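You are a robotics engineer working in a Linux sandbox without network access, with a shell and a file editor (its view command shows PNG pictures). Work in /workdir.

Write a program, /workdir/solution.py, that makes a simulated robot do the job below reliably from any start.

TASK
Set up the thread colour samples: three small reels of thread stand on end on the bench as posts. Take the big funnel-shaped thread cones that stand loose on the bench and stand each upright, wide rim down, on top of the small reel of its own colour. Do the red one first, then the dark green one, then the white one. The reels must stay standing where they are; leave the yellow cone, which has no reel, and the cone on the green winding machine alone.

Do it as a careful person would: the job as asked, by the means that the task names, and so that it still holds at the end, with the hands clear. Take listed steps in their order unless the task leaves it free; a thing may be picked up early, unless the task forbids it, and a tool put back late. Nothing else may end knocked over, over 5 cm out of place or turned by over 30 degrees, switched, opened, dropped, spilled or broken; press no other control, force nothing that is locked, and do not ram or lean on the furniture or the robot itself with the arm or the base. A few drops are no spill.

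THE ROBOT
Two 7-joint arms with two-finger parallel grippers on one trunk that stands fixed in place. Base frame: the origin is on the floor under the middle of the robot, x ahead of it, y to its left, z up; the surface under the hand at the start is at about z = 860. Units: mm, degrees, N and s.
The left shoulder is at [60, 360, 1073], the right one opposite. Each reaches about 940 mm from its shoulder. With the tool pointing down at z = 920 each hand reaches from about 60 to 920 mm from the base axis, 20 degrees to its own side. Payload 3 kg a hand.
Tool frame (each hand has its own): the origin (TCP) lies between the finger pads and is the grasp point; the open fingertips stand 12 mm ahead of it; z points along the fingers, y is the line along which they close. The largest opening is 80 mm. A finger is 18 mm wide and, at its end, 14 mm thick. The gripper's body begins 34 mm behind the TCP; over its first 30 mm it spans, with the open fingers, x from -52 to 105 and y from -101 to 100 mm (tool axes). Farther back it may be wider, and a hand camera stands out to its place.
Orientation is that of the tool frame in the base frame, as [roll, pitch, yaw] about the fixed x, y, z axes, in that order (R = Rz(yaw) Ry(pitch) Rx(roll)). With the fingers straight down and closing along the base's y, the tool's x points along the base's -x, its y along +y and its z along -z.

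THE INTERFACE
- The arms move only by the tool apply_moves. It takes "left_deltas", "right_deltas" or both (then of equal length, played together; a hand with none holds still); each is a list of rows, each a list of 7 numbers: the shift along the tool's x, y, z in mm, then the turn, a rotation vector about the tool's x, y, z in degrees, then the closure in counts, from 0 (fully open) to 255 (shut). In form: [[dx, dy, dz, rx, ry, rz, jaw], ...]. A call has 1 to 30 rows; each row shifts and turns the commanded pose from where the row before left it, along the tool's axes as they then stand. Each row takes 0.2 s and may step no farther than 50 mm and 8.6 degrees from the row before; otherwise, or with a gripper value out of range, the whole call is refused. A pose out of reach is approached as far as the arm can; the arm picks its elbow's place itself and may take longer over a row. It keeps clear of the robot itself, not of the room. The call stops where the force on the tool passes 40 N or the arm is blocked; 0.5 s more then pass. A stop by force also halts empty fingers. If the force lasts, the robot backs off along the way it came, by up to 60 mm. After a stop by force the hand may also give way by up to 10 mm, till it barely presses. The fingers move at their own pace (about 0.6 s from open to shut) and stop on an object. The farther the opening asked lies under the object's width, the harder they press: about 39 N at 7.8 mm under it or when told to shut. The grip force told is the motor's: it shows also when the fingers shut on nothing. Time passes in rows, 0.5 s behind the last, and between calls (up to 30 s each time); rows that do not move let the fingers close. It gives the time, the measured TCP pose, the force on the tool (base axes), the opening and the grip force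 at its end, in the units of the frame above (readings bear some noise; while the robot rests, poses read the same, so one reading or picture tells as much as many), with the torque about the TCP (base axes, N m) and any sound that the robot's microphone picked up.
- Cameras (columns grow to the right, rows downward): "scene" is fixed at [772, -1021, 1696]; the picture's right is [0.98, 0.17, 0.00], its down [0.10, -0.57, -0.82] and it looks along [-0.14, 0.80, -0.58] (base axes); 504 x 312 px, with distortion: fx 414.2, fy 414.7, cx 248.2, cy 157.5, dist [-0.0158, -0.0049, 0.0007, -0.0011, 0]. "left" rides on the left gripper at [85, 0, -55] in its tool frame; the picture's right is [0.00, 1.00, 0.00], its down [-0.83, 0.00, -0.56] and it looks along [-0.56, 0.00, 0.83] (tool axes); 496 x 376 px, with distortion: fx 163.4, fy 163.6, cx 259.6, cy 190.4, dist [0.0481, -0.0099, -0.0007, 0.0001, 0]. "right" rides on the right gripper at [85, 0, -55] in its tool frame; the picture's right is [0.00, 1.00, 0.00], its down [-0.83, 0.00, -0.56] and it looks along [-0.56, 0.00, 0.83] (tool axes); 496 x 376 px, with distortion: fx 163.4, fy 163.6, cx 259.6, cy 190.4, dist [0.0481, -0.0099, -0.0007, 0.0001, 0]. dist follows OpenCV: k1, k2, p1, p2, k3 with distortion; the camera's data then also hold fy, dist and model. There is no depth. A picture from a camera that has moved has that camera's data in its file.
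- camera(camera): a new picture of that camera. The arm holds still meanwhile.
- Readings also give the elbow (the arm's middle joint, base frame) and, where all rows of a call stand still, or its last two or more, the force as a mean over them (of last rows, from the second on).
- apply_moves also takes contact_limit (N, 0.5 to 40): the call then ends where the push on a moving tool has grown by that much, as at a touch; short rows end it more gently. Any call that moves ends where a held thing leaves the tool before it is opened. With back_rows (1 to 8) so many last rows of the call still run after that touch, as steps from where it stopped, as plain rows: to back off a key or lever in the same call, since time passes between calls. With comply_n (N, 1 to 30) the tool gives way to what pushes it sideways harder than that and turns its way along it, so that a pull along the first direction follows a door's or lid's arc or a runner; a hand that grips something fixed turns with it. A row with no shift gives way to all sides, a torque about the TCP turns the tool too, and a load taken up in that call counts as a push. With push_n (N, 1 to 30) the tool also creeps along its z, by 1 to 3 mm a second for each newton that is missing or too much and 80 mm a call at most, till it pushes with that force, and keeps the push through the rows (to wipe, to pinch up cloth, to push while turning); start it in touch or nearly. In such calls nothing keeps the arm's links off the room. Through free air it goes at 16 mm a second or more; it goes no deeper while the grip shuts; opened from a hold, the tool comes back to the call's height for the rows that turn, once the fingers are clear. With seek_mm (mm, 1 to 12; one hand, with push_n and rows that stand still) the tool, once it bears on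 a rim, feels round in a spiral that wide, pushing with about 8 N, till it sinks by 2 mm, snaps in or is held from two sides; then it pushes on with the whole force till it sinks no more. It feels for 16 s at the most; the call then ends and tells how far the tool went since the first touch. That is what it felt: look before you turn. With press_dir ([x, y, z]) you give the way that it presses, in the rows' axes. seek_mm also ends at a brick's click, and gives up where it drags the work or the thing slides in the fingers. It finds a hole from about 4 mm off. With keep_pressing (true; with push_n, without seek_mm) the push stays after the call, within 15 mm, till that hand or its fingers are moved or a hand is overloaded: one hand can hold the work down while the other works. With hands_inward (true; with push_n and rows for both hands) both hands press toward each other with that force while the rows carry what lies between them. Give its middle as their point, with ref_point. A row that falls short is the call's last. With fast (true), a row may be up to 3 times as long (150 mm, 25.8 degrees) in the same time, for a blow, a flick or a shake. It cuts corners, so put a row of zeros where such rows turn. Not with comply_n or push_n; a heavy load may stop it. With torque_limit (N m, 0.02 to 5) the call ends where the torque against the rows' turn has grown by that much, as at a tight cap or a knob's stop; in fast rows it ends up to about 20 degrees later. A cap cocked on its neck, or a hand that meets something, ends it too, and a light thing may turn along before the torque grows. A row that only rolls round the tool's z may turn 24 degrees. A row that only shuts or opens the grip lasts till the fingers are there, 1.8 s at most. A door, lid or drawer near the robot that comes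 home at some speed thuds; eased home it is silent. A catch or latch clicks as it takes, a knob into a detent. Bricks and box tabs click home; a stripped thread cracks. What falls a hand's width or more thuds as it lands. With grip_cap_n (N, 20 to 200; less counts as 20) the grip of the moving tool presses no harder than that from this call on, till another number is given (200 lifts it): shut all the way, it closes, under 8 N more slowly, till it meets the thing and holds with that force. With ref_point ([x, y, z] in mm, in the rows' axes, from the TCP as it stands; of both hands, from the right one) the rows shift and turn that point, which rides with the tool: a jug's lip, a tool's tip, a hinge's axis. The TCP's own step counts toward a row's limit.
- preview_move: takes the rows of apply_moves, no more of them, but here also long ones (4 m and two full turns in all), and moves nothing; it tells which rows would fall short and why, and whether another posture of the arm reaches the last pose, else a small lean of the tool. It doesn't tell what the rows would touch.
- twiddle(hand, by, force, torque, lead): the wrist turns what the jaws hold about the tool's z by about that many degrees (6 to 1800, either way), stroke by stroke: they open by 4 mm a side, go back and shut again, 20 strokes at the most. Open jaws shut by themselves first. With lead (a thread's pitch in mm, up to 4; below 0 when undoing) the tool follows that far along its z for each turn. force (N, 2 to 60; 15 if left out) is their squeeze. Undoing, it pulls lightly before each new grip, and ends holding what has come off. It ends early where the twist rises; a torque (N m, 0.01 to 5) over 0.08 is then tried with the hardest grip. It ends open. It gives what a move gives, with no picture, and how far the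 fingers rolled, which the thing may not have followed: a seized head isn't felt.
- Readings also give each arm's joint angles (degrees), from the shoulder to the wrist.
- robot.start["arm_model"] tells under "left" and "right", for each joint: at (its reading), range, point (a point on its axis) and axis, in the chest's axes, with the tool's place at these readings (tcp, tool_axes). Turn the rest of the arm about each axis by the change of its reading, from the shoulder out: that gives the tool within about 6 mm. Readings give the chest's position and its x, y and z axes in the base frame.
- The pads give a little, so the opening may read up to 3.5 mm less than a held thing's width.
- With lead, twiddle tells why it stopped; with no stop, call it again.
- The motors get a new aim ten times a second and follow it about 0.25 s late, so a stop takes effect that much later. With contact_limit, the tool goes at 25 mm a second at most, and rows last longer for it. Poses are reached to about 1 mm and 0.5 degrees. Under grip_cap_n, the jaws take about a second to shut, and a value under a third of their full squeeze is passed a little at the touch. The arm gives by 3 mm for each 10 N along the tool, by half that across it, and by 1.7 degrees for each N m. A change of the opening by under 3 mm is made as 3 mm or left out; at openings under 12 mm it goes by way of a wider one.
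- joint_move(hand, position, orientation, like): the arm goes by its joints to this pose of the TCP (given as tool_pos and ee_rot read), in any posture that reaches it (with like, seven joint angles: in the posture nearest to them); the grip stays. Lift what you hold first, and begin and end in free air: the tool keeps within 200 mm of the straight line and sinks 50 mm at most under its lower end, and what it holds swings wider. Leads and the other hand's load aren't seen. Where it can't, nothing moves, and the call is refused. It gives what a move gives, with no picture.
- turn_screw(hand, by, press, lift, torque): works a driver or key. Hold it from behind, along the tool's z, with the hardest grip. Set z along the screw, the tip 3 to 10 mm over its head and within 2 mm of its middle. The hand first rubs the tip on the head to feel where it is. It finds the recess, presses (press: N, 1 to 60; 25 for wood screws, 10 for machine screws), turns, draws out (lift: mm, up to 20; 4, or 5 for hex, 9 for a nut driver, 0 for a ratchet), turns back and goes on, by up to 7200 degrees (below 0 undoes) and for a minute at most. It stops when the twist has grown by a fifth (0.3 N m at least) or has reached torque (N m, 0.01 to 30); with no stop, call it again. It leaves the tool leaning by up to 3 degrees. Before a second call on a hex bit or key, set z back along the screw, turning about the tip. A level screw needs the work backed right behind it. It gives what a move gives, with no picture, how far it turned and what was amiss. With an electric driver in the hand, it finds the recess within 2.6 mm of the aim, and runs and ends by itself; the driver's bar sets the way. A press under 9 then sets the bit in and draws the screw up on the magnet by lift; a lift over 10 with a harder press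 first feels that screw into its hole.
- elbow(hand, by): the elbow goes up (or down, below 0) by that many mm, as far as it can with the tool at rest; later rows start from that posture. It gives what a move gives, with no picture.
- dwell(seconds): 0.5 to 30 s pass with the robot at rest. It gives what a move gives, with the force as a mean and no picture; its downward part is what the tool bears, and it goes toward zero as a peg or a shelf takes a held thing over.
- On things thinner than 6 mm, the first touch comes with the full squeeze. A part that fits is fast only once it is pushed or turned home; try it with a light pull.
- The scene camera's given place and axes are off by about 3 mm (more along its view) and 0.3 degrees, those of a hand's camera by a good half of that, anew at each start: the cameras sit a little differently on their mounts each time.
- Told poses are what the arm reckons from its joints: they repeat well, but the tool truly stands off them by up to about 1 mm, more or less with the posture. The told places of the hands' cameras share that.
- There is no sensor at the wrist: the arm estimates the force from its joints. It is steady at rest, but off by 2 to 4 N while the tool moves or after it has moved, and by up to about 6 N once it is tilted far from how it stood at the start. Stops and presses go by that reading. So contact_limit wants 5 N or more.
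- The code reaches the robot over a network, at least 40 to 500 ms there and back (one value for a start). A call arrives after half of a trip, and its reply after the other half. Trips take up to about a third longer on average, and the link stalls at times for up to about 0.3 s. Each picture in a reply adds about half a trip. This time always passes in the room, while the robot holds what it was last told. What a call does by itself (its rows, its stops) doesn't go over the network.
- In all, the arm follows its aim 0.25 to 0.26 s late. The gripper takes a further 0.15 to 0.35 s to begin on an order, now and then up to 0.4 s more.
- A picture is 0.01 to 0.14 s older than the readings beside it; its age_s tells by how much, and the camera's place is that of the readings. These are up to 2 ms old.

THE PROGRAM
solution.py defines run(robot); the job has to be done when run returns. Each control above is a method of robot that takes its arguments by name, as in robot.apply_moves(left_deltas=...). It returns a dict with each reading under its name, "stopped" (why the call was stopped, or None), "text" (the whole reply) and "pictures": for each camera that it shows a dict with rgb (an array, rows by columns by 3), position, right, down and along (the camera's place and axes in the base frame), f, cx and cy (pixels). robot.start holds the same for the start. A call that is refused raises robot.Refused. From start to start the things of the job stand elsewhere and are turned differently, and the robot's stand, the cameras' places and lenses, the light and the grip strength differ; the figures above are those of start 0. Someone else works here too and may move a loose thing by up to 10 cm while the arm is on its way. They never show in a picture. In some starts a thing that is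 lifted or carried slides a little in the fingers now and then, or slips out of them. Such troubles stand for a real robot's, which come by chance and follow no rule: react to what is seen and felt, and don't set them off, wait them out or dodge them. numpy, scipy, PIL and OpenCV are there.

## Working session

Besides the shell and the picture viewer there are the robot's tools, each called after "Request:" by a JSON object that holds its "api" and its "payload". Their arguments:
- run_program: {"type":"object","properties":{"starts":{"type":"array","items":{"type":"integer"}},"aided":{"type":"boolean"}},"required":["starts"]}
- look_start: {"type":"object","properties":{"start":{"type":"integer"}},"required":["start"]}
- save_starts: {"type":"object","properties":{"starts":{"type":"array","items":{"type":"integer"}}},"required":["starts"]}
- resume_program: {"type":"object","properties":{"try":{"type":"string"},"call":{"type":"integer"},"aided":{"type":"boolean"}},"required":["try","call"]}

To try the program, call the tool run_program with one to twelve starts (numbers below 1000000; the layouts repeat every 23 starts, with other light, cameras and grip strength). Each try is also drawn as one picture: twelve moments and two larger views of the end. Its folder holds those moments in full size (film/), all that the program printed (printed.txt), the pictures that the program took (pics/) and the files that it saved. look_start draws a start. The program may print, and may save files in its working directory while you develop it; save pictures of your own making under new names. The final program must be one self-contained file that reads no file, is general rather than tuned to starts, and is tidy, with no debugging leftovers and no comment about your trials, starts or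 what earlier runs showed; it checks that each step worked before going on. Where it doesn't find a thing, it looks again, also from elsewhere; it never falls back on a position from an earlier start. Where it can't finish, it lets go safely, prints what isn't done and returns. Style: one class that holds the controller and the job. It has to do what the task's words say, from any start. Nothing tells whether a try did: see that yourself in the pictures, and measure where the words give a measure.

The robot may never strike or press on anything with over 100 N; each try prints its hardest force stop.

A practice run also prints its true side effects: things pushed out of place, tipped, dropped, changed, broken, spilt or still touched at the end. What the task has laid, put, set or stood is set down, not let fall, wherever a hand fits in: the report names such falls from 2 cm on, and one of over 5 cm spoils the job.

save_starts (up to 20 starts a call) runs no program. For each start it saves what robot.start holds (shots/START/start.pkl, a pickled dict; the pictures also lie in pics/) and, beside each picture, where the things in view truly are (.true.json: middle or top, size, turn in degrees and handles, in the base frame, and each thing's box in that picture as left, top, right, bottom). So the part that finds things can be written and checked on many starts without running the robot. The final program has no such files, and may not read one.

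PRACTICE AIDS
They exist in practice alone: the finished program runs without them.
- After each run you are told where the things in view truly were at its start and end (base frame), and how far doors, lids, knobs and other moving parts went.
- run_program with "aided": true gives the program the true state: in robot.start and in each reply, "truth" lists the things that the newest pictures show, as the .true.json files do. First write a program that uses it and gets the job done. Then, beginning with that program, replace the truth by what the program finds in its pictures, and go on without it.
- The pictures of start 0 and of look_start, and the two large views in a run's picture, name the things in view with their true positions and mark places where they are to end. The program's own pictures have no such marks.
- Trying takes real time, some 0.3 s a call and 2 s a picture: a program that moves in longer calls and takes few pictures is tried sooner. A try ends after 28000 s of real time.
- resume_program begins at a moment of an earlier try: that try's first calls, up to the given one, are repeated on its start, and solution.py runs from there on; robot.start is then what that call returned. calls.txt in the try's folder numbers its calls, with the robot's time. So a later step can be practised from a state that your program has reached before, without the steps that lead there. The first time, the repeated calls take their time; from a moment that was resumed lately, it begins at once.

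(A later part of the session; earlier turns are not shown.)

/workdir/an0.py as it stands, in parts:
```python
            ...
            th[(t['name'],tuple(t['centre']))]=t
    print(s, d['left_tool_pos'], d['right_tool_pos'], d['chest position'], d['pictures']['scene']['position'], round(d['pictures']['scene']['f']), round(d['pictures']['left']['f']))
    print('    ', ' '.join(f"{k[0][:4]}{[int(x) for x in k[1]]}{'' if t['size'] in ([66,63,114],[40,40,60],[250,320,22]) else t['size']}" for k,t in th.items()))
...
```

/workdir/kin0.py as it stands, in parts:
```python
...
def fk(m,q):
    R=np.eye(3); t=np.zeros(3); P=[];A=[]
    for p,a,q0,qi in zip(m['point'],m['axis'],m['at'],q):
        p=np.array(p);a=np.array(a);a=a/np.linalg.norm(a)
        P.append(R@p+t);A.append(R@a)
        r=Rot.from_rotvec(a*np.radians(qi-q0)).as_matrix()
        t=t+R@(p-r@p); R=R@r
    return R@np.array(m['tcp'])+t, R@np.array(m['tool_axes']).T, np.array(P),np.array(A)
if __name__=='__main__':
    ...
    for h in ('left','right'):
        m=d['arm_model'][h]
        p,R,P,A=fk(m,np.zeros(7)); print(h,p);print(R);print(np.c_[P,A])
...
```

```bash
cd /workdir; ls runs/003_start1 runs/003_start1/pics | head -80; grep -v '^\(left_\|right_\|chest\|clock\)' runs/003_start1/printed.txt | cut -c1-260; cat runs/003_start1/calls.txt | head -20 | cut -c1-200
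```

```text
runs/003_start1:
calls.txt
film
film.png
log.pkl
pics
printed.txt
solution.py

runs/003_start1/pics:
000_left.json
000_left.png
000_right.json
000_right.png
000_scene.json
000_scene.png
002_right.json
002_right.png
013_scene.json
013_scene.png
014_left.json
014_left.png
015_right.json
015_right.png
020_scene.json
020_scene.png
021_left.json
021_left.png
022_right.json
022_right.png
025_scene.json
025_scene.png
026_left.json
026_left.png
027_right.json
027_right.png
034_left.json
034_left.png
036_left.json
036_left.png
038_left.json
038_left.png
041_left.json
041_left.png
042_right.json
042_right.png
044_left.json
044_left.png
045_right.json
045_right.png
047_left.json
047_left.png
050_left.json
050_left.png
051_right.json
051_right.png
052_scene.json
052_scene.png
054_left.json
054_left.png
055_right.json
055_right.png
059_left.json
059_left.png
061_left.json
061_left.png
062_right.json
062_right.png
063_scene.json
063_scene.png
[{'name': 'thread cone', 'centre': [733.0, -40.0, 917.0], 'size': [66.0, 63.0, 114.0], 'yaw': 21.0, 'tilt': 0, 'foot_top_z': [860.0, 974.0]}, {'name': 'reel of thread', 'centre': [833.0, 71.0, 890.0], 'size': [40.0, 40.0, 60.0], 'yaw': 37.0, 'tilt': 0, 'foot_t
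eye right 1.4 [600.0, -199.5, 1150.0] [-180.0, 9.7, -149.8] q [9.4, -5.1, 6.3, 115.3, 3.4, 60.4, -15.9] el [111.0, -342.0, 1394.9] F [-0.6, 0.1, 1.1] 80.0 0.1 None []
   err [0.  0.5 0. ] [ 0.  -0.3  0.2]
right joints allow a turn about the tool's z of: [130.0, -190.0]
dict_keys(['stopped', 'text', 'taken', 'truth', 'pictures']) taken
reach 0 700 left 4.0 [740.0, 190.9, 1039.7] [179.9, 0.1, 166.0] q [11.6, 28.8, 3.0, 82.7, -1.7, 68.4, 0.9] el [278.9, 310.0, 1309.9] F [-0.6, -1.6, 0.3] 80.0 0.0 None []
   err [ 0.8  0.2 -0.3] [0.1 0.1 0. ]
reach 0 770 left 5.3 [806.3, 173.9, 1039.7] [179.9, 0.0, 166.1] q [12.6, 47.7, 2.8, 51.2, -2.2, 81.1, 0.9] el [341.0, 293.1, 1224.9] F [1.0, 0.1, -0.1] 80.0 0.1 None []
   err [-0.8  0.2 -0.3] [ 0.1 -0.   0.1]
reach 20 840 left 6.5 [874.9, 156.4, 1040.4] [-179.9, 19.5, 166.1] q [12.5, 50.0, 2.8, 53.1, -2.5, 57.3, 1.0] el [346.9, 292.2, 1213.2] F [-0.3, 0.2, 0.6] 80.0 0.0 None []
   err [-0.1 -0.4  0.4] [-0.1 -0.5  0.1]
reach 30 875 left 7.8 [909.5, 148.0, 1040.5] [-179.8, 30.4, 165.8] q [12.4, 53.4, 2.9, 51.9, -2.6, 44.5, 0.7] el [355.0, 290.9, 1196.1] F [-0.3, -0.1, -2.4] 80.0 0.0 None []
   err [ 0.5 -0.3  0.5] [-0.3  0.4 -0.2]
reach 40 900 left 8.8 [932.8, 142.7, 1040.3] [179.9, 39.8, 166.1] q [12.7, 56.1, 2.3, 51.5, -3.1, 32.6, 1.5] el [360.0, 289.1, 1181.0] F [-1.9, 1.0, -1.3] 80.0 0.0 None []
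   err [-0.5  0.4  0.3] [ 0.2 -0.2  0.1]
reach 48 921 left 10.1 [954.0, 137.2, 1040.2] [-179.9, 47.9, 166.2] q [12.9, 61.9, 2.2, 45.4, -3.2, 24.9, 1.6] el [369.0, 286.0, 1149.1] F [-1.9, -0.2, -1.1] 80.0 0.0 None []
   err [0.4 0.  0.2] [ 0.  -0.1  0.1]
reach 55 930 left 11.0 [962.6, 135.7, 1039.6] [-179.7, 55.3, 165.9] q [12.6, 64.2, 2.8, 45.4, -3.3, 15.1, 0.9] el [372.1, 286.1, 1135.9] F [-2.6, 1.1, -0.7] 80.0 0.0 None []
   err [ 0.2  0.7 -0.4] [-0.4  0.3 -0.1]
reach 55 950 left 12.1 [971.1, 132.7, 1039.6] [179.6, 55.2, 165.7] q [13.3, 72.8, 2.1, 29.7, -3.1, 22.3, 1.0] el [376.8, 282.1, 1088.0] F [-3.1, 0.3, -0.8] 80.0 0.0 None []
   err [-10.7   2.5  -0.4] [ 0.2  0.2 -0.2]
back left 15.4 [699.7, 200.2, 1149.8] [179.9, 0.2, 166.1] q [11.0, 18.4, 3.7, 82.3, -1.3, 79.1, 0.9] el [233.9, 320.9, 1347.0] F [0.1, 0.0, 0.4] 80.0 0.1 None []
   err [-0.3  0.2 -0.2] [0.1 0.2 0.1]
flip left 18.5 [700.4, 200.4, 1150.1] [-179.7, 0.0, 75.9] q [3.1, 19.4, 13.4, 81.3, -4.5, 80.2, -87.5] el [239.1, 331.0, 1344.1] F [0.7, 0.5, 1.8] 80.0 0.0 None []
   err [0.4 0.4 0.1] [-0.3 -0.  -0.1]
flip left 21.5 [700.5, 199.8, 1149.9] [-180.0, 0.0, -14.1] q [-5.2, 20.1, 23.7, 81.7, -8.1, 79.9, -175.4] el [242.1, 343.0, 1344.0] F [-0.3, 0.0, 0.8] 80.0 0.0 None []
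   err [ 0.5 -0.2 -0.1] [-0.  -0.  -0.1]
reach 20 840 left 24.8 [874.9, 158.2, 1040.1] [179.9, -19.9, -13.8] q [3.3, 51.0, 19.8, 53.9, -17.9, 57.5, -173.4] el [352.0, 315.2, 1211.9] F [-0.1, 0.6, -0.5] 80.0 0.0 None []
   err [-0.1  1.4  0.1] [0.  0.1 0.2]
reach 48 921 left 26.3 [953.8, 136.5, 1040.6] [179.9, -47.8, -14.2] q [5.8, 63.3, 17.3, 44.4, -22.7, 26.4, -171.3] el [373.8, 302.9, 1145.0] F [-1.7, -0.2, -0.8] 80.0 0.0 None []
   err [ 0.2 -0.7  0.6] [ 0.2  0.2 -0.1]
back left 29.2 [699.4, 200.7, 1148.8] [180.0, -0.6, -13.9] q [-7.7, 19.6, 26.5, 83.0, -8.8, 78.8, -174.7] el [239.0, 347.2, 1346.1] F [0.3, 0.2, 0.0] 80.0 0.1 None []
   err [-0.6  0.7 -1.2] [-0.  -0.6  0.1]
flip left 33.0 [699.3, 197.8, 1149.3] [-179.6, -0.1, 76.1] q [1.1, 19.5, 16.3, 81.5, -5.6, 80.1, -86.4] el [240.1, 334.1, 1344.0] F [1.4, -0.3, 1.0] 80.0 0.1 None []
   err [-0.7 -2.2 -0.7] [-0.4 -0.1  0.1]
back left 36.0 [700.1, 200.0, 1150.3] [-180.0, 0.1, 166.2] q [8.7, 18.7, 6.5, 81.9, -2.1, 79.4, 1.4] el [234.8, 324.0, 1345.9] F [0.7, -1.8, 1.6] 80.0 0.1 None []
   err [0.1 0.  0.3] [0.  0.1 0.2]
pre left 38.0 [723.3, -34.2, 1097.6] [-179.8, 21.9, 149.1] q [20.8, 29.2, 12.7, 81.4, -7.9, 48.3, 3.9] el [263.0, 262.9, 1310.0] F [-1.4, 0.6, -0.2] 80.0 0.0 None []
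   err [-0.   0.1  0.8] [-0.3 -0.1 -0.2]
pre left 39.7 [717.0, -30.7, 995.6] [-179.9, 22.1, 149.1] q [21.1, 32.9, 11.3, 90.8, -9.7, 35.1, 5.5] el [277.0, 259.0, 1294.9] F [0.0, -0.7, -1.5] 80.0 0.0 None []
   err [ 0.1 -0.3  0.2] [-0.2  0.1 -0.2]
at left 41.3 [732.9, -39.3, 949.4] [-179.9, 22.0, 149.6] q [22.4, 39.7, 10.1, 86.4, -10.8, 32.7, 6.5] el [298.9, 245.9, 1264.1] F [-0.9, 0.8, -0.3] 80.0 0.0 None []
   err [-0.1  0.7  0.4] [0.  0.  0.3]
grip left 43.5 [732.6, -39.7, 948.7] [179.9, 21.9, 149.5] q [22.6, 39.7, 9.9, 86.4, -10.9, 32.7, 6.6] el [298.9, 244.9, 1264.0] F [-0.6, 0.9, 0.1] 44.7 42.4 None []
left joints allow a turn about the tool's z of: [240.0, -140.0]
lift left 45.9 [733.0, -40.2, 1079.1] [179.8, 22.0, 149.0] q [21.8, 32.1, 11.8, 79.4, -8.6, 47.3, 4.3] el [273.0, 256.9, 1298.0] F [-1.4, -0.2, -2.3] 44.7 41.9 None []
   err [ 0.  -0.2  0.1] [ 0.1  0.  -0.3]
over left 48.2 [832.3, 71.3, 1078.6] [-179.7, 22.4, 159.8] q [15.5, 42.0, 8.0, 62.9, -6.4, 53.1, 2.9] el [319.1, 275.7, 1252.9] F [-0.8, 0.0, -1.9] 44.7 41.6 None []
   err [-0.7  0.3 -0.4] [-0.2  0.4  0.3]
over left 49.9 [833.2, 71.3, 1024.2] [179.8, 21.8, 159.3] q [15.5, 44.1, 7.5, 67.0, -7.0, 47.5, 3.0] el [326.0, 275.0, 1243.1] F [-1.9, 0.6, -1.3] 44.7 41.6 None []
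   err [0.2 0.3 0.2] [ 0.1 -0.2 -0.2]
down left 53.9 [832.9, 71.6, 1008.7] [179.9, 21.9, 159.3] q [15.5, 44.7, 7.5, 68.2, -7.0, 45.5, 3.1] el [327.1, 275.1, 1240.0] F [-0.7, 0.7, 0.1] 44.7 41.1 stopped in row 14 (left hand): the force on the tool changed by as much as was asked; the commanded pose
   err [-0.1  0.6  9.7] [ 0.  -0.1 -0.2]
left joints allow a turn about the tool's z of: [230.0, -130.0]
stopped in row 14 (left hand): the force on the tool changed by as much as was asked; the commanded pose now lies on the row's line, as far along as the tool got
dwell left 55.6 [832.8, 71.6, 1008.7] [179.9, 21.8, 159.3] q [15.5, 44.7, 7.5, 68.2, -7.0, 45.6, 3.1] el [328.0, 275.1, 1240.0] F [-1.0, 0.8, 0.1] 44.7 41.7 None []
grip left 57.0 [832.8, 71.6, 1008.6] [179.9, 21.8, 159.3] q [15.5, 44.7, 7.5, 68.2, -7.1, 45.6, 3.1] el [328.0, 275.1, 1240.0] F [-0.9, 0.8, -0.5] 79.8 0.0 None []
left joints allow a turn about the tool's z of: [230.0, -130.0]
off left 58.9 [811.5, 79.9, 1063.7] [179.9, 21.9, 159.8] q [14.9, 36.7, 7.8, 73.6, -6.5, 48.1, 3.5] el [303.0, 284.1, 1277.1] F [0.5, 0.9, -0.5] 79.8 0.1 None []
   err [-0.2  0.4 -0.5] [ 0.2 -0.1  0.3]
1 1.4 s apply_moves
2 1.5 s camera
3 4.0 s apply_moves
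4 5.3 s apply_moves
5 6.5 s apply_moves
6 7.8 s apply_moves
7 8.8 s apply_moves
8 10.1 s apply_moves
9 11.0 s apply_moves
10 12.1 s apply_moves
11 12.2 s camera
12 12.5 s camera
13 12.7 s camera
14 15.4 s apply_moves
15 18.5 s apply_moves
16 21.5 s apply_moves
17 21.7 s camera
18 21.9 s camera
19 22.1 s camera
20 24.8 s apply_moves
```

View /workdir/runs/003_start1/film.png

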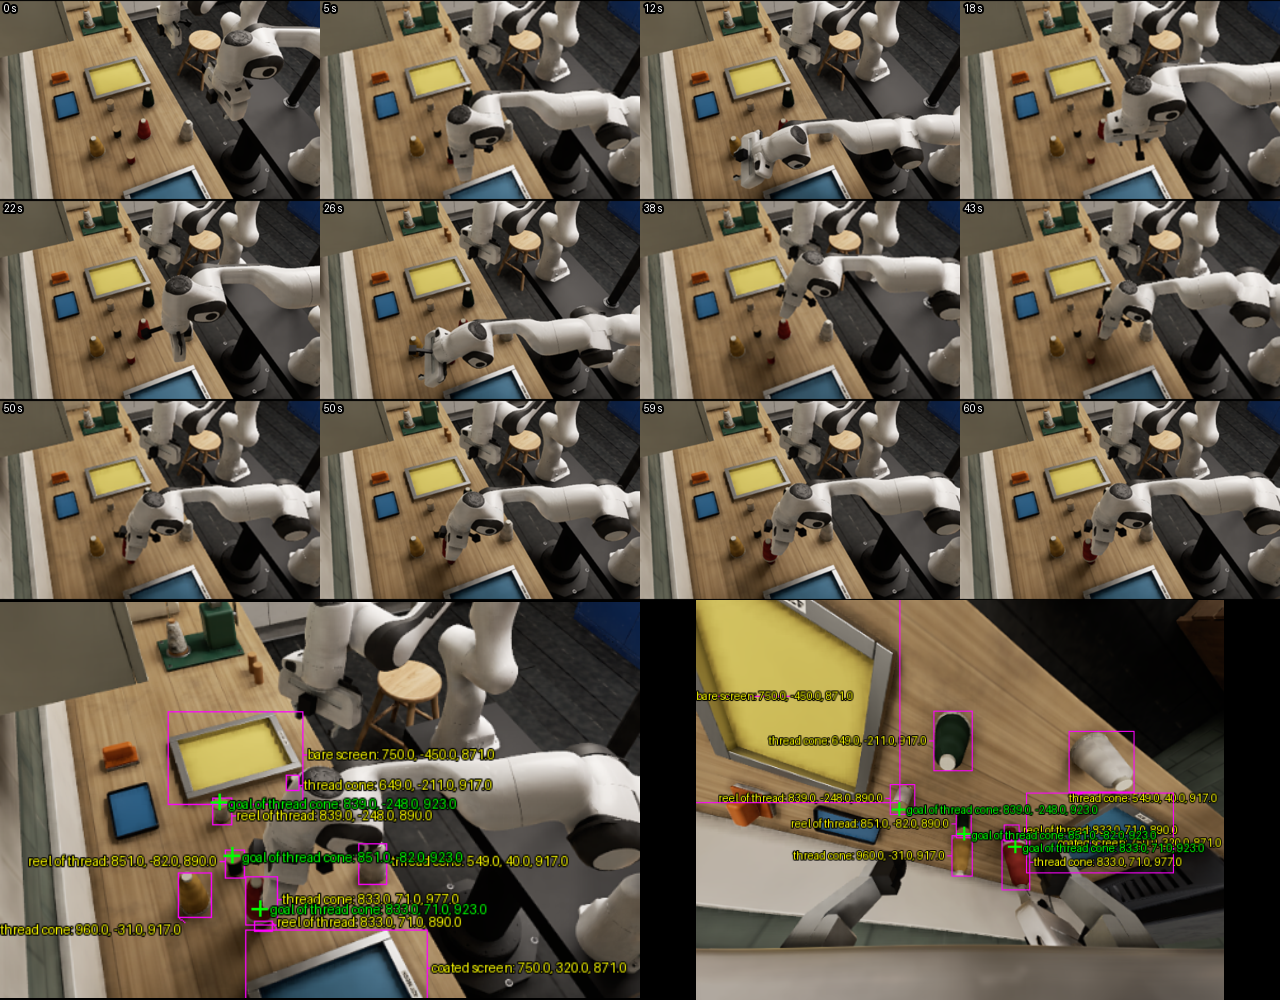

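```bash
cd /workdir; cat > mont.py <<'E'
import sys,glob,os
from PIL import Image, ImageDraw
def mont(files,out,cols=3,S=1.0):
    w,h=int(504*S),int(376*S)
    W=Image.new('RGB',(w*cols,h*((len(files)+cols-1)//cols)))
    for i,f in enumerate(files):
        im=Image.open(f).convert('RGB'); im=im.resize((int(im.width*S),int(im.height*S)),Image.BICUBIC)
        ImageDraw.Draw(im).text((5,5),os.path.basename(f),fill=(255,0,255)); W.paste(im,(w*(i%cols),h*(i//cols)))
    W.save(out)
if __name__=='__main__':
    mont(sys.argv[1:],'v/m.png')
E
cd runs/003_start1/pics; python3 -c "
import sys; sys.path.insert(0,'/workdir')
from mont import mont
mont([f'{n}.png' for n in '034_left 036_left 038_left 041_left 044_left 045_right 047_left 050_left 051_right 054_left 061_left 026_left'.split()],'/workdir/v/m.png')"
```

```text
(no output)
```

View /workdir/v/m.png

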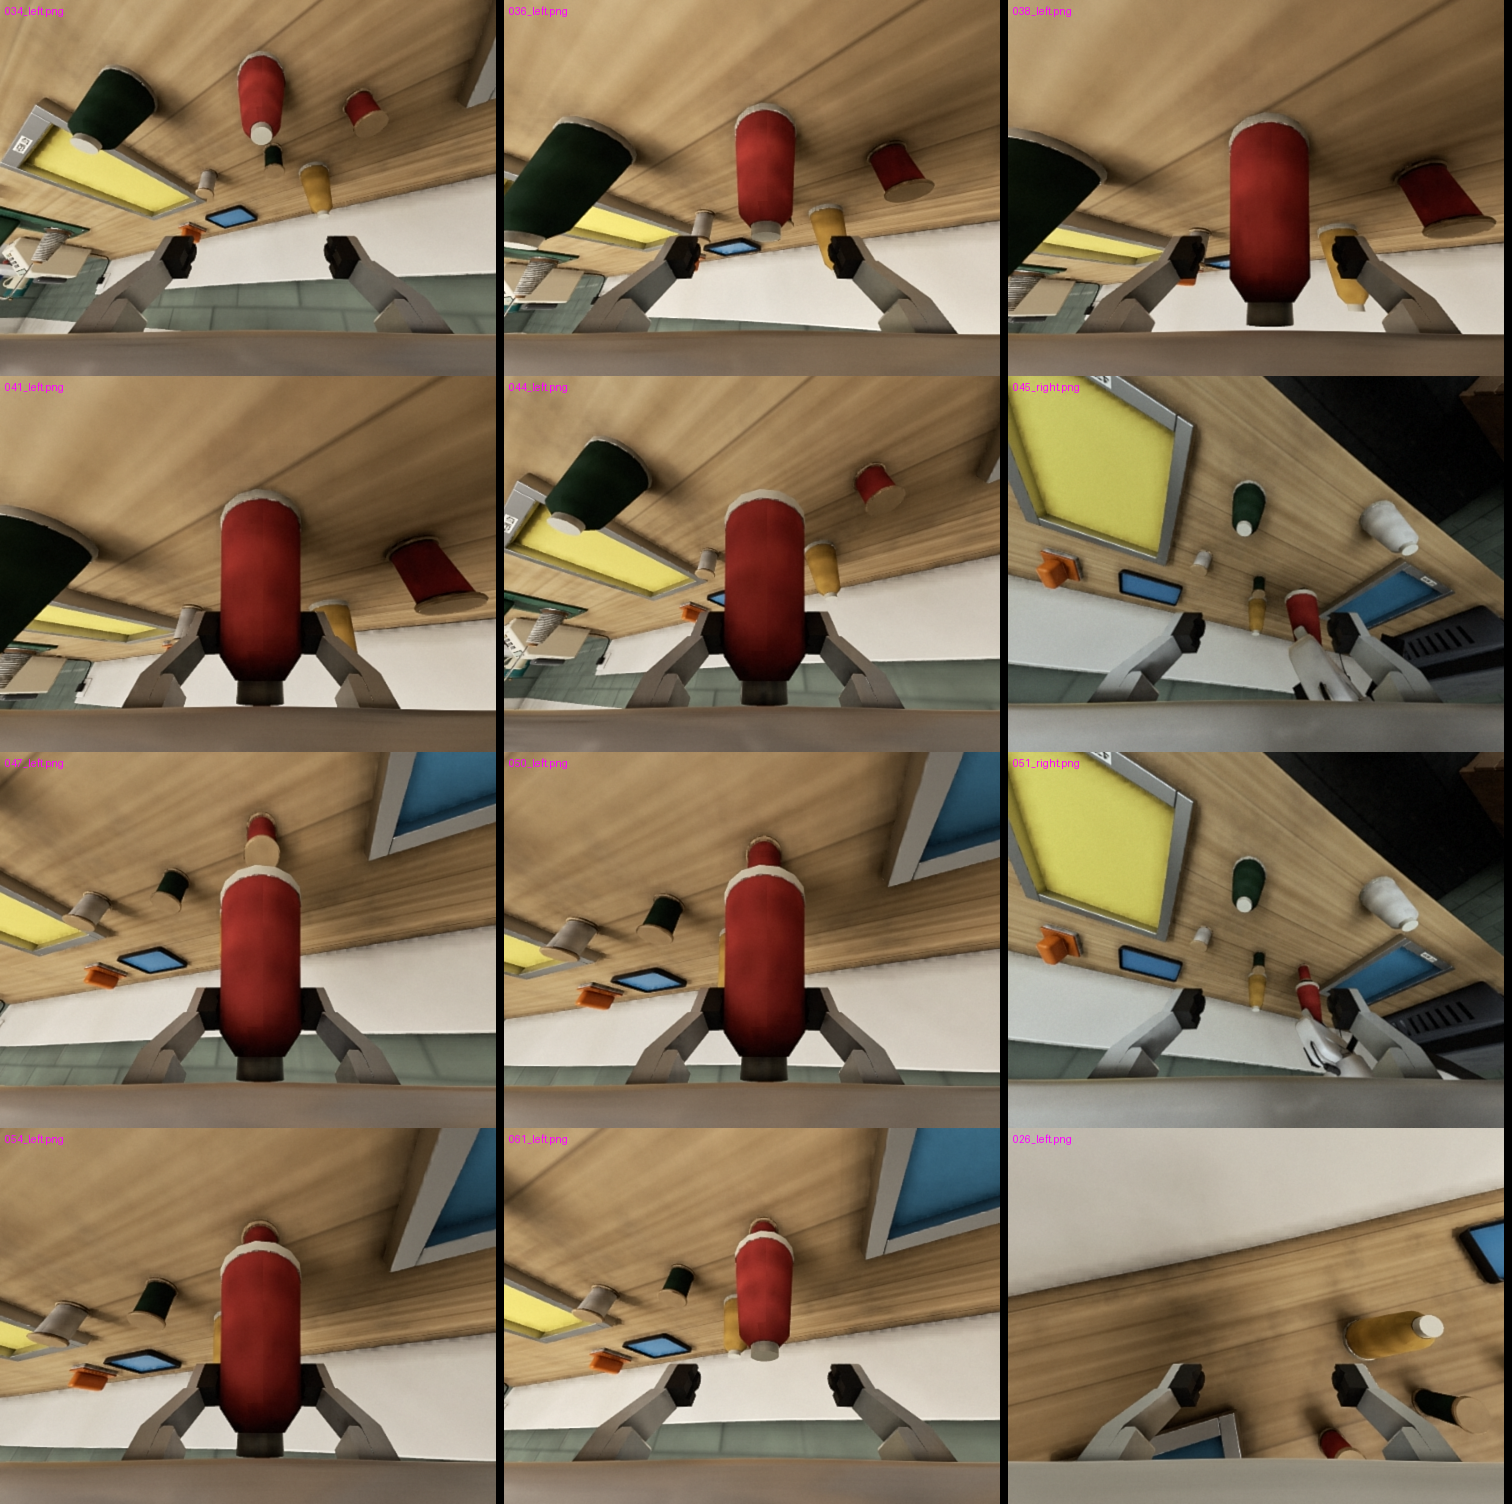

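```bash
cd /workdir; cat > an4.py <<'E'
import pickle, numpy as np, cv2
log=pickle.load(open('runs/003_start1/log.pkl','rb'))
def proj(c,P):
    X=(np.atleast_2d(P)-c['position'])@np.array([c['right'],c['down'],c['along']]).T
    K=np.array([[c['f'],0,c['cx']],[0,c['fy'],c['cy']],[0,0,1]])
    return cv2.projectPoints(X,np.zeros(3),np.zeros(3),K,np.array(c['dist']))[0][:,0]
for i,(n,r) in enumerate(log): print(i,n,r['pictures'][n]['position'],r['pictures'][n]['age_s'])
def rect(c,xy,R=45,H=125,S=6):
    # picture resampled on the vertical plane through the axis that faces the camera
    v=np.array(xy)-c['position'][:2]; v/=np.linalg.norm(v); s=np.array([v[1],-v[0],0])
    u,z=np.meshgrid(np.arange(-R,R,1/S),np.arange(H,-25,-1/S))
    P=np.array([*xy,860])+u[...,None]*s+z[...,None]*np.array([0,0,1])
    uv=proj(c,P.reshape(-1,3)).reshape(*u.shape,2).astype(np.float32)
    return cv2.remap(c['rgb'],uv[...,0],uv[...,1],cv2.INTER_CUBIC)
CONE=[(0,33),(3,33),(6,31),(6,30.5),(98,19),(106,11.5),(114,11)]
REEL=[(0,20),(3,20),(3,17.5),(57,17.5),(57,20),(60,20)]
ims=[]
for i,xy,prof,box in [(12,(733,-40),CONE,(190,100,330,340)),(11,(733,-40),CONE,(190,60,330,300)),(12,(833,71),REEL,(370,90,500,330)),(10,(733,-40),CONE,(200,30,400,270))]:
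    c=log[i][1]['pictures'][log[i][0]]; S=4
    im=cv2.resize((255*(c['rgb'][box[1]:box[3],box[0]:box[2]]/255.)**0.7).astype(np.uint8),None,fx=S,fy=S,interpolation=cv2.INTER_CUBIC)
    a=np.linspace(0,2*np.pi,60)
    for z,r in prof:
        for uv in (proj(c,np.c_[xy[0]+r*np.cos(a),xy[1]+r*np.sin(a),860+z+0*a])+0.5-box[:2])*S:
            cv2.circle(im,tuple(int(v) for v in uv),1,(0,255,0),-1)
    ims.append(im)
cv2.imwrite('v/z.png',np.hstack(ims)[...,::-1])
E
python3 an4.py
```

```text
0 right [ 519.2 -246.1 1187.4] 0.097
1 scene [ 919.8  615.  1933.7] 0.071
2 left [ 880.6  156.5 1001.8] 0.101
3 right [ 519.  -246.8 1187.4] 0.072
4 scene [ 919.8  615.  1933.7] 0.091
5 left [ 783.1  180.3 1205.4] 0.101
6 right [ 519.  -246.8 1187.4] 0.092
7 scene [ 919.8  615.  1933.7] 0.094
8 left [ 969.4  133.5 1141.1] 0.105
9 right [ 519.  -246.8 1187.4] 0.085
10 left [ 637.2   17.3 1117.2] 0.082
11 left [ 631.6   21.4 1014.7] 0.076
12 left [647.1  11.5 968.7] 0.078
13 left [646.9  11.6 968.5] 0.082
14 right [ 518.9 -246.5 1187.4] 0.075
15 left [ 647.6   12.  1098.9] 0.084
16 right [ 518.9 -246.5 1187.4] 0.098
17 left [ 739.   107.5 1097.5] 0.089
18 left [ 740.2  107.4 1044.4] 0.093
19 right [ 518.9 -246.6 1187.4] 0.074
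20 scene [ 919.8  615.  1933.7] 0.083
21 left [ 739.9  107.5 1028.4] 0.097
22 right [ 518.9 -246.6 1187.4] 0.09
23 left [ 739.9  107.5 1028.4] 0.076
24 left [ 718.4  115.2 1083.7] 0.078
25 right [ 518.9 -246.6 1187.4] 0.092
26 scene [ 919.8  615.  1933.7] 0.101
```

View /workdir/v/z.png

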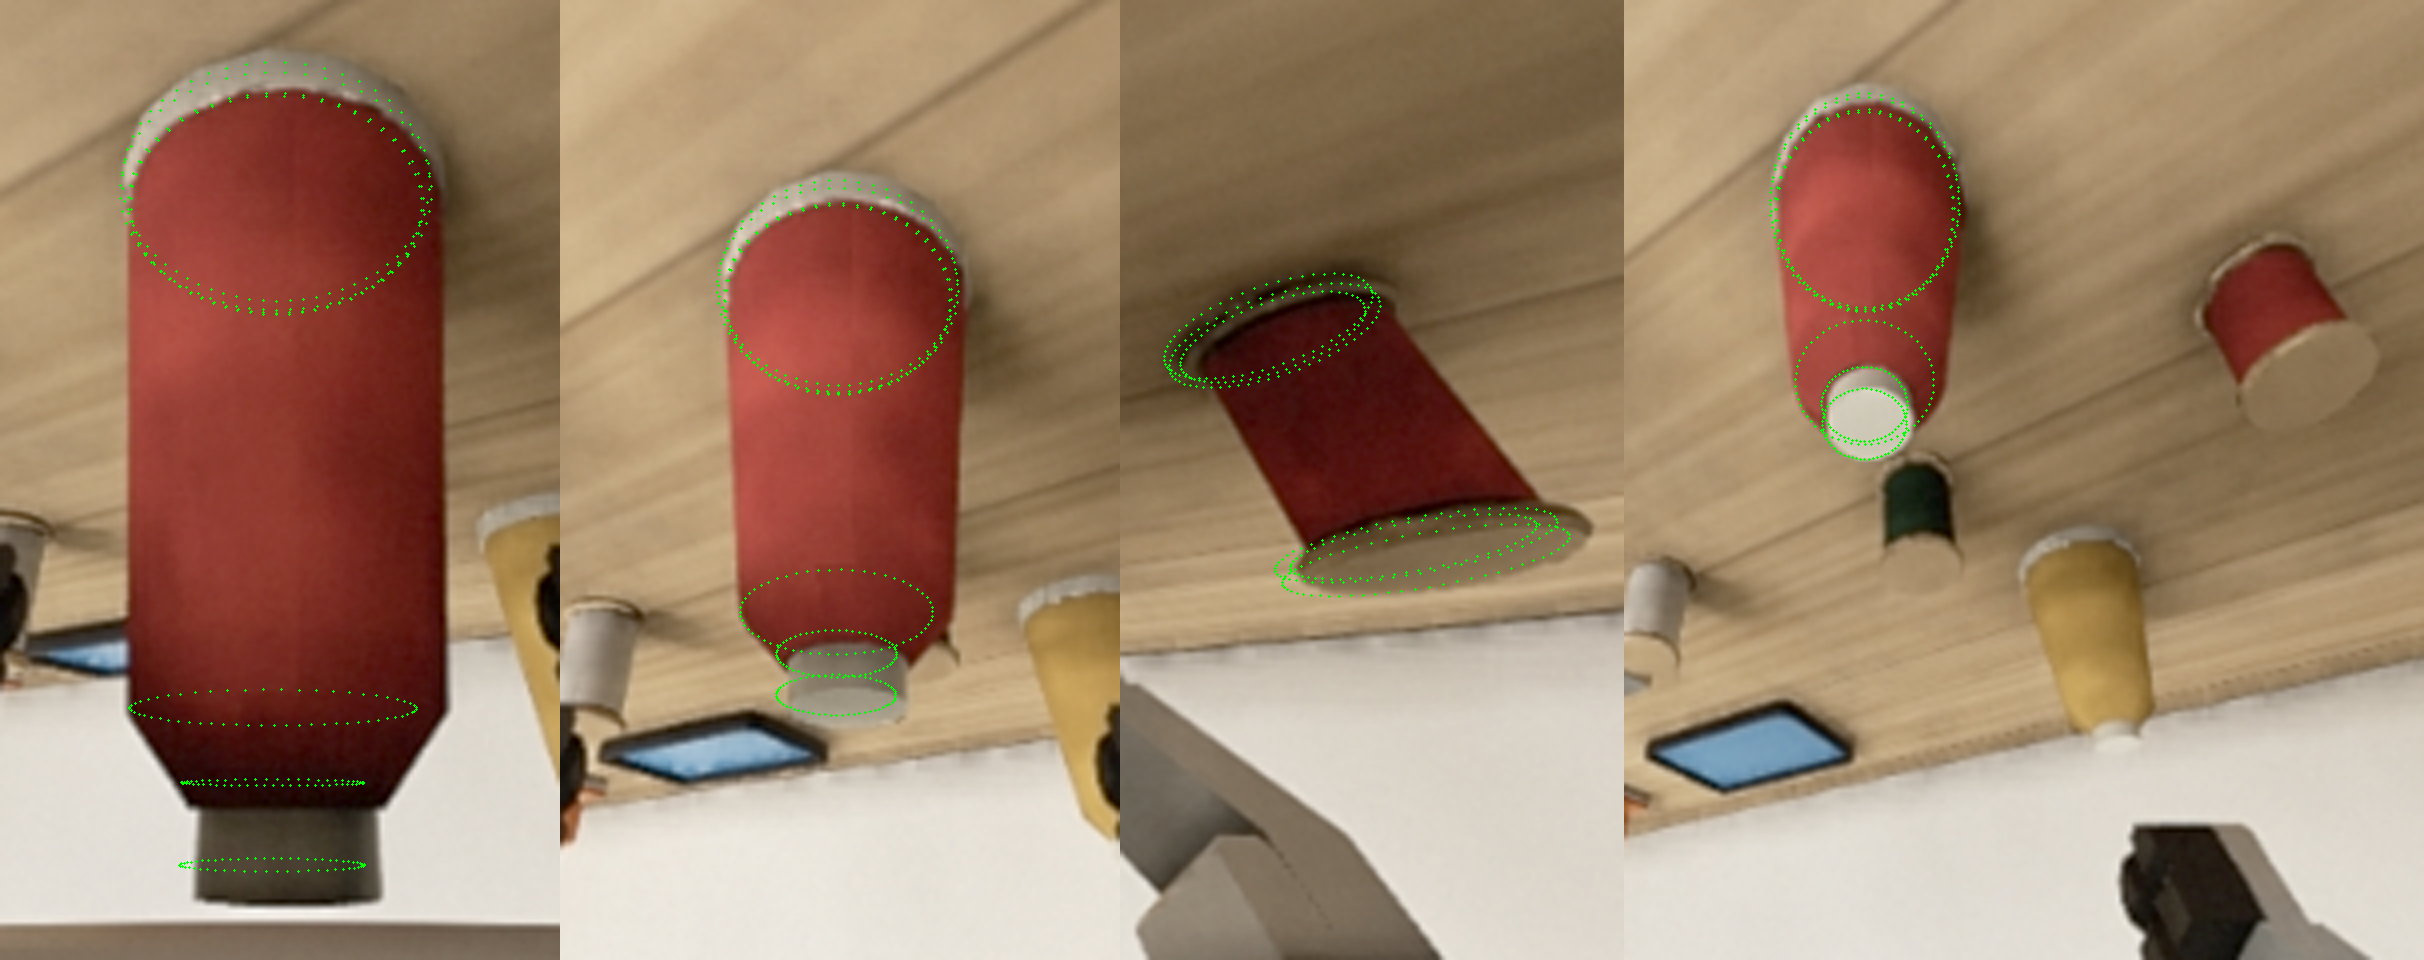

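```bash
cd /workdir; mkdir -p src; cat > src/kin.py <<'E'
import numpy as np
from scipy.spatial.transform import Rotation

def turn(rotvec):
    """Rotation matrices of rotation vectors in radians, in any batch shape."""
    rotvec = np.asarray(rotvec, float)
    return Rotation.from_rotvec(rotvec.reshape(-1, 3)).as_matrix().reshape(*rotvec.shape, 3)

def turn_between(first, second):
    """Rotation vectors (base axes, radians) that take the frames `first` to `second`."""
    change = second @ np.swapaxes(first, -1, -2)
    return Rotation.from_matrix(change.reshape(-1, 3, 3)).as_rotvec().reshape(change.shape[:-1])

def unit(v):
    return v / np.maximum(np.linalg.norm(v, axis=-1, keepdims=True), 1e-9)

def forward(arm, q):
    """Tool place and axes, joint points and joint axes for a batch of joint angles."""
    rot, shift = np.tile(np.eye(3), (len(q), 1, 1)), np.zeros((len(q), 3))
    steps = turn(np.radians(q - arm["at"])[..., None] * arm["axis"])
    points, axes = [], []
    for j, (point, axis) in enumerate(zip(arm["point"], arm["axis"])):
        points.append(rot @ point + shift)
        axes.append(rot @ axis)
        rot = rot @ steps[:, j]
        shift = points[-1] - rot @ point
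    return rot @ arm["tcp"] + shift, rot @ arm["tool_axes"].T, np.stack(points, 1), np.stack(axes, 1)

def follow(arm, q, place, rot, rounds, W=np.ones(7)):
    for _ in range(rounds):
        tcp, frame, points, axes = forward(arm, q)
        error = np.concatenate([(place - tcp) / 300, turn_between(frame, rot)], 1)
        jac = np.concatenate([np.cross(axes, tcp[:, None] - points) / 300, axes], 2)*W[:,None]
        gram = np.swapaxes(jac, 1, 2) @ jac + 1e-3 * np.eye(6)
        step = np.degrees(jac @ np.linalg.solve(gram, error[..., None]))[..., 0]*W
        q = q + step / np.maximum(1, np.abs(step).max(1, keepdims=True) / 20)
    return q

def load_arm(start,h):
    arm={k:np.array(v,float) for k,v in start['arm_model'][h].items()}
    arm['axis']=unit(arm['axis']); c=np.array(start['chest position'])
    arm['point']+=c; arm['tcp']+=c
    arm['tool_axes']=Rotation.from_matrix(arm['tool_axes']).as_matrix()
    return arm

def hand_balls(width):
    balls = [(0, s * (width / 2 + y), z, r) for s in (-1, 1) for y, z, r in ((7, 3, 11), (9, -11, 12), (13, -25, 15))]
    balls += [(0, y, -53, 22) for y in range(-80, 81, 20)]
    balls += [(0, y, -78, 33) for y in range(-70, 71, 35)]
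    balls += [(-41, 0, -48, 19), (-41, 0, -68, 19), (97, 0, -67, 20), (75, 0, -76, 12), (55, 0, -85, 12)]
    balls += [(0, -62, -120, 36), (0, 62, -120, 36), (0, 0, -130, 48), (0, 0, -180, 52), (0, 0, -240, 55)]
    return np.array(balls, float)

def arm_balls(points, axes, side):
    wrist, elbow, shoulder = points[:, 5], points[:, 3], points[:, 0]
    back = -side*axes[:, 4]*np.sign(side*np.einsum('ni,ni->n',axes[:,4],wrist-elbow))[:,None]
    inward = -side * axes[:, 5]
    rows = [(wrist + b * back + i * inward, r) for b, i, r in
            ((0, 0, 56), (0, 75, 52), (70, 85, 42), (140, 65, 42), (200, 25, 52), (260, 0, 60), (330, 0, 62))]
    rows += [((wrist+points[:,6])/2,55)]
    rows += [(elbow + s * 50 * axes[:, 3], 65) for s in (-1, 1)]
    rows += [(shoulder + k * (points[:, 2] - shoulder), 80) for k in (0, 0.3, 0.6, 0.85)]
    return np.stack([c for c, _ in rows], 1), np.array([r for _, r in rows], float)
E
cat > an5.py <<'E'
import sys; sys.path.insert(0,'src')
from kin import *
import pickle,re,cv2
np.set_printoptions(precision=1,suppress=True,linewidth=200)
d=pickle.load(open('shots/1/start.pkl','rb')); arm=load_arm(d,'left')
L=[]
for l in open('runs/003_start1/printed.txt'):
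    m=re.match(r'(.*) left [\d.]+ (\[.*?\]) (\[.*?\]) q (\[.*?\])',l)
    if m: L.append((m[1],*[np.array(eval(m[i])) for i in (2,3,4)]))
q=np.array([d['left_joint angles']])
for tag,p,e,qt in L:
    p0,R0,_,_=forward(arm,q); R=Rotation.from_euler('xyz',e,degrees=True).as_matrix(); rv=turn_between(R0,R[None])
    for t in np.linspace(0,1,12)[1:]: q=follow(arm,q,p0+(p-p0)*t,turn(rv*t)@R0,3)
    print(f'{tag:14s}',q[0]-qt); q=qt[None]
ims=[]
for s in (0,17,1,4):
    d=pickle.load(open(f'shots/{s}/start.pkl','rb')); c=d['pictures']['scene']
    im=cv2.resize(c['rgb'],None,fx=2,fy=2)
    for h,side in (('left',1),('right',-1)):
        arm=load_arm(d,h); p,R,P,A=forward(arm,np.array([d[h+'_joint angles']]))
        hb=hand_balls(80); C,r=arm_balls(P,A,side); C=np.r_[C[0],p+hb[:,:3]@R[0].T]; r=np.r_[r,hb[:,3]]
        X=(C-c['position'])@np.array([c['right'],c['down'],c['along']]).T
        for x,ri in zip(X,r):
            if x[2]>150: cv2.circle(im,(int(2*(c['cx']+c['f']*x[0]/x[2])),int(2*(c['cy']+c['f']*x[1]/x[2]))),int(2*c['f']*ri/x[2]),(255,0,0),1)
    ims.append(im)
cv2.imwrite('v/z.png',np.vstack([np.hstack(ims[:2]),np.hstack(ims[2:])])[...,::-1])
E
python3 an5.py
```

```text
reach 0 700    [ 0.3  0.1 -0.3 -0.2  0.2  0.1 -0.1]
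reach 0 770    [ 0.  -0.  -0.1  0.1  0.1 -0.  -0. ]
reach 20 840   [ 0.   0.1  0.  -0.1  0.   0.2  0. ]
reach 30 875   [ 0.  -0.   0.  -0.1  0.  -0.1 -0.1]
reach 40 900   [ 0.1  0.1  0.  -0.1 -0.   0.  -0. ]
reach 48 921   [ 0.   0.1  0.  -0.1  0.  -0.  -0.1]
reach 55 930   [-0.   0.1 -0.  -0.   0.1  0.  -0. ]
reach 55 950   [ 0.  -0.5 -0.   0.8 -0.2 -0.3  0.2]
back           [-0.1  0.   0.2 -0.  -0.   0.   0. ]
flip           [ 0.2 -0.  -0.1  0.   0.1 -0.1 -0. ]
flip           [ 0.2 -0.  -0.1 -0.   0.1 -0.  -0. ]
reach 20 840   [ 0.1 -0.1 -0.3 -0.   0.3 -0.  -0.1]
reach 48 921   [ 0.2  0.  -0.2 -0.1  0.3  0.  -0. ]
back           [ 0.5  0.  -0.5  0.   0.1 -0.1 -0.1]
flip           [-0.   0.1  0.  -0.   0.   0.1 -0. ]
back           [ 0.  -0.   0.   0.  -0.  -0.   0.1]
pre            [-0.  -0.   0.  -0.1  0.   0.1 -0. ]
pre            [-0.   0.   0.2 -0.  -0.  -0.1 -0. ]
at             [-0.  0.  0. -0.  0. -0. -0.]
grip           [-0.   0.1  0.1 -0.1 -0.   0.1  0. ]
lift           [-0.1  0.1  0.1 -0.1 -0.   0.  -0. ]
over           [-0.1  0.   0.1 -0.  -0.1  0.   0.1]
over           [ 0.   0.1  0.1 -0.1 -0.   0.   0.1]
down           [-0.   0.  -0.   0.1 -0.  -0.  -0. ]
dwell          [-0.   0.1 -0.  -0.  -0.   0.1 -0. ]
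grip           [-0.   0.1 -0.  -0.   0.1  0.  -0. ]
off            [-0.1  0.1  0.1 -0.   0.   0.  -0. ]
```

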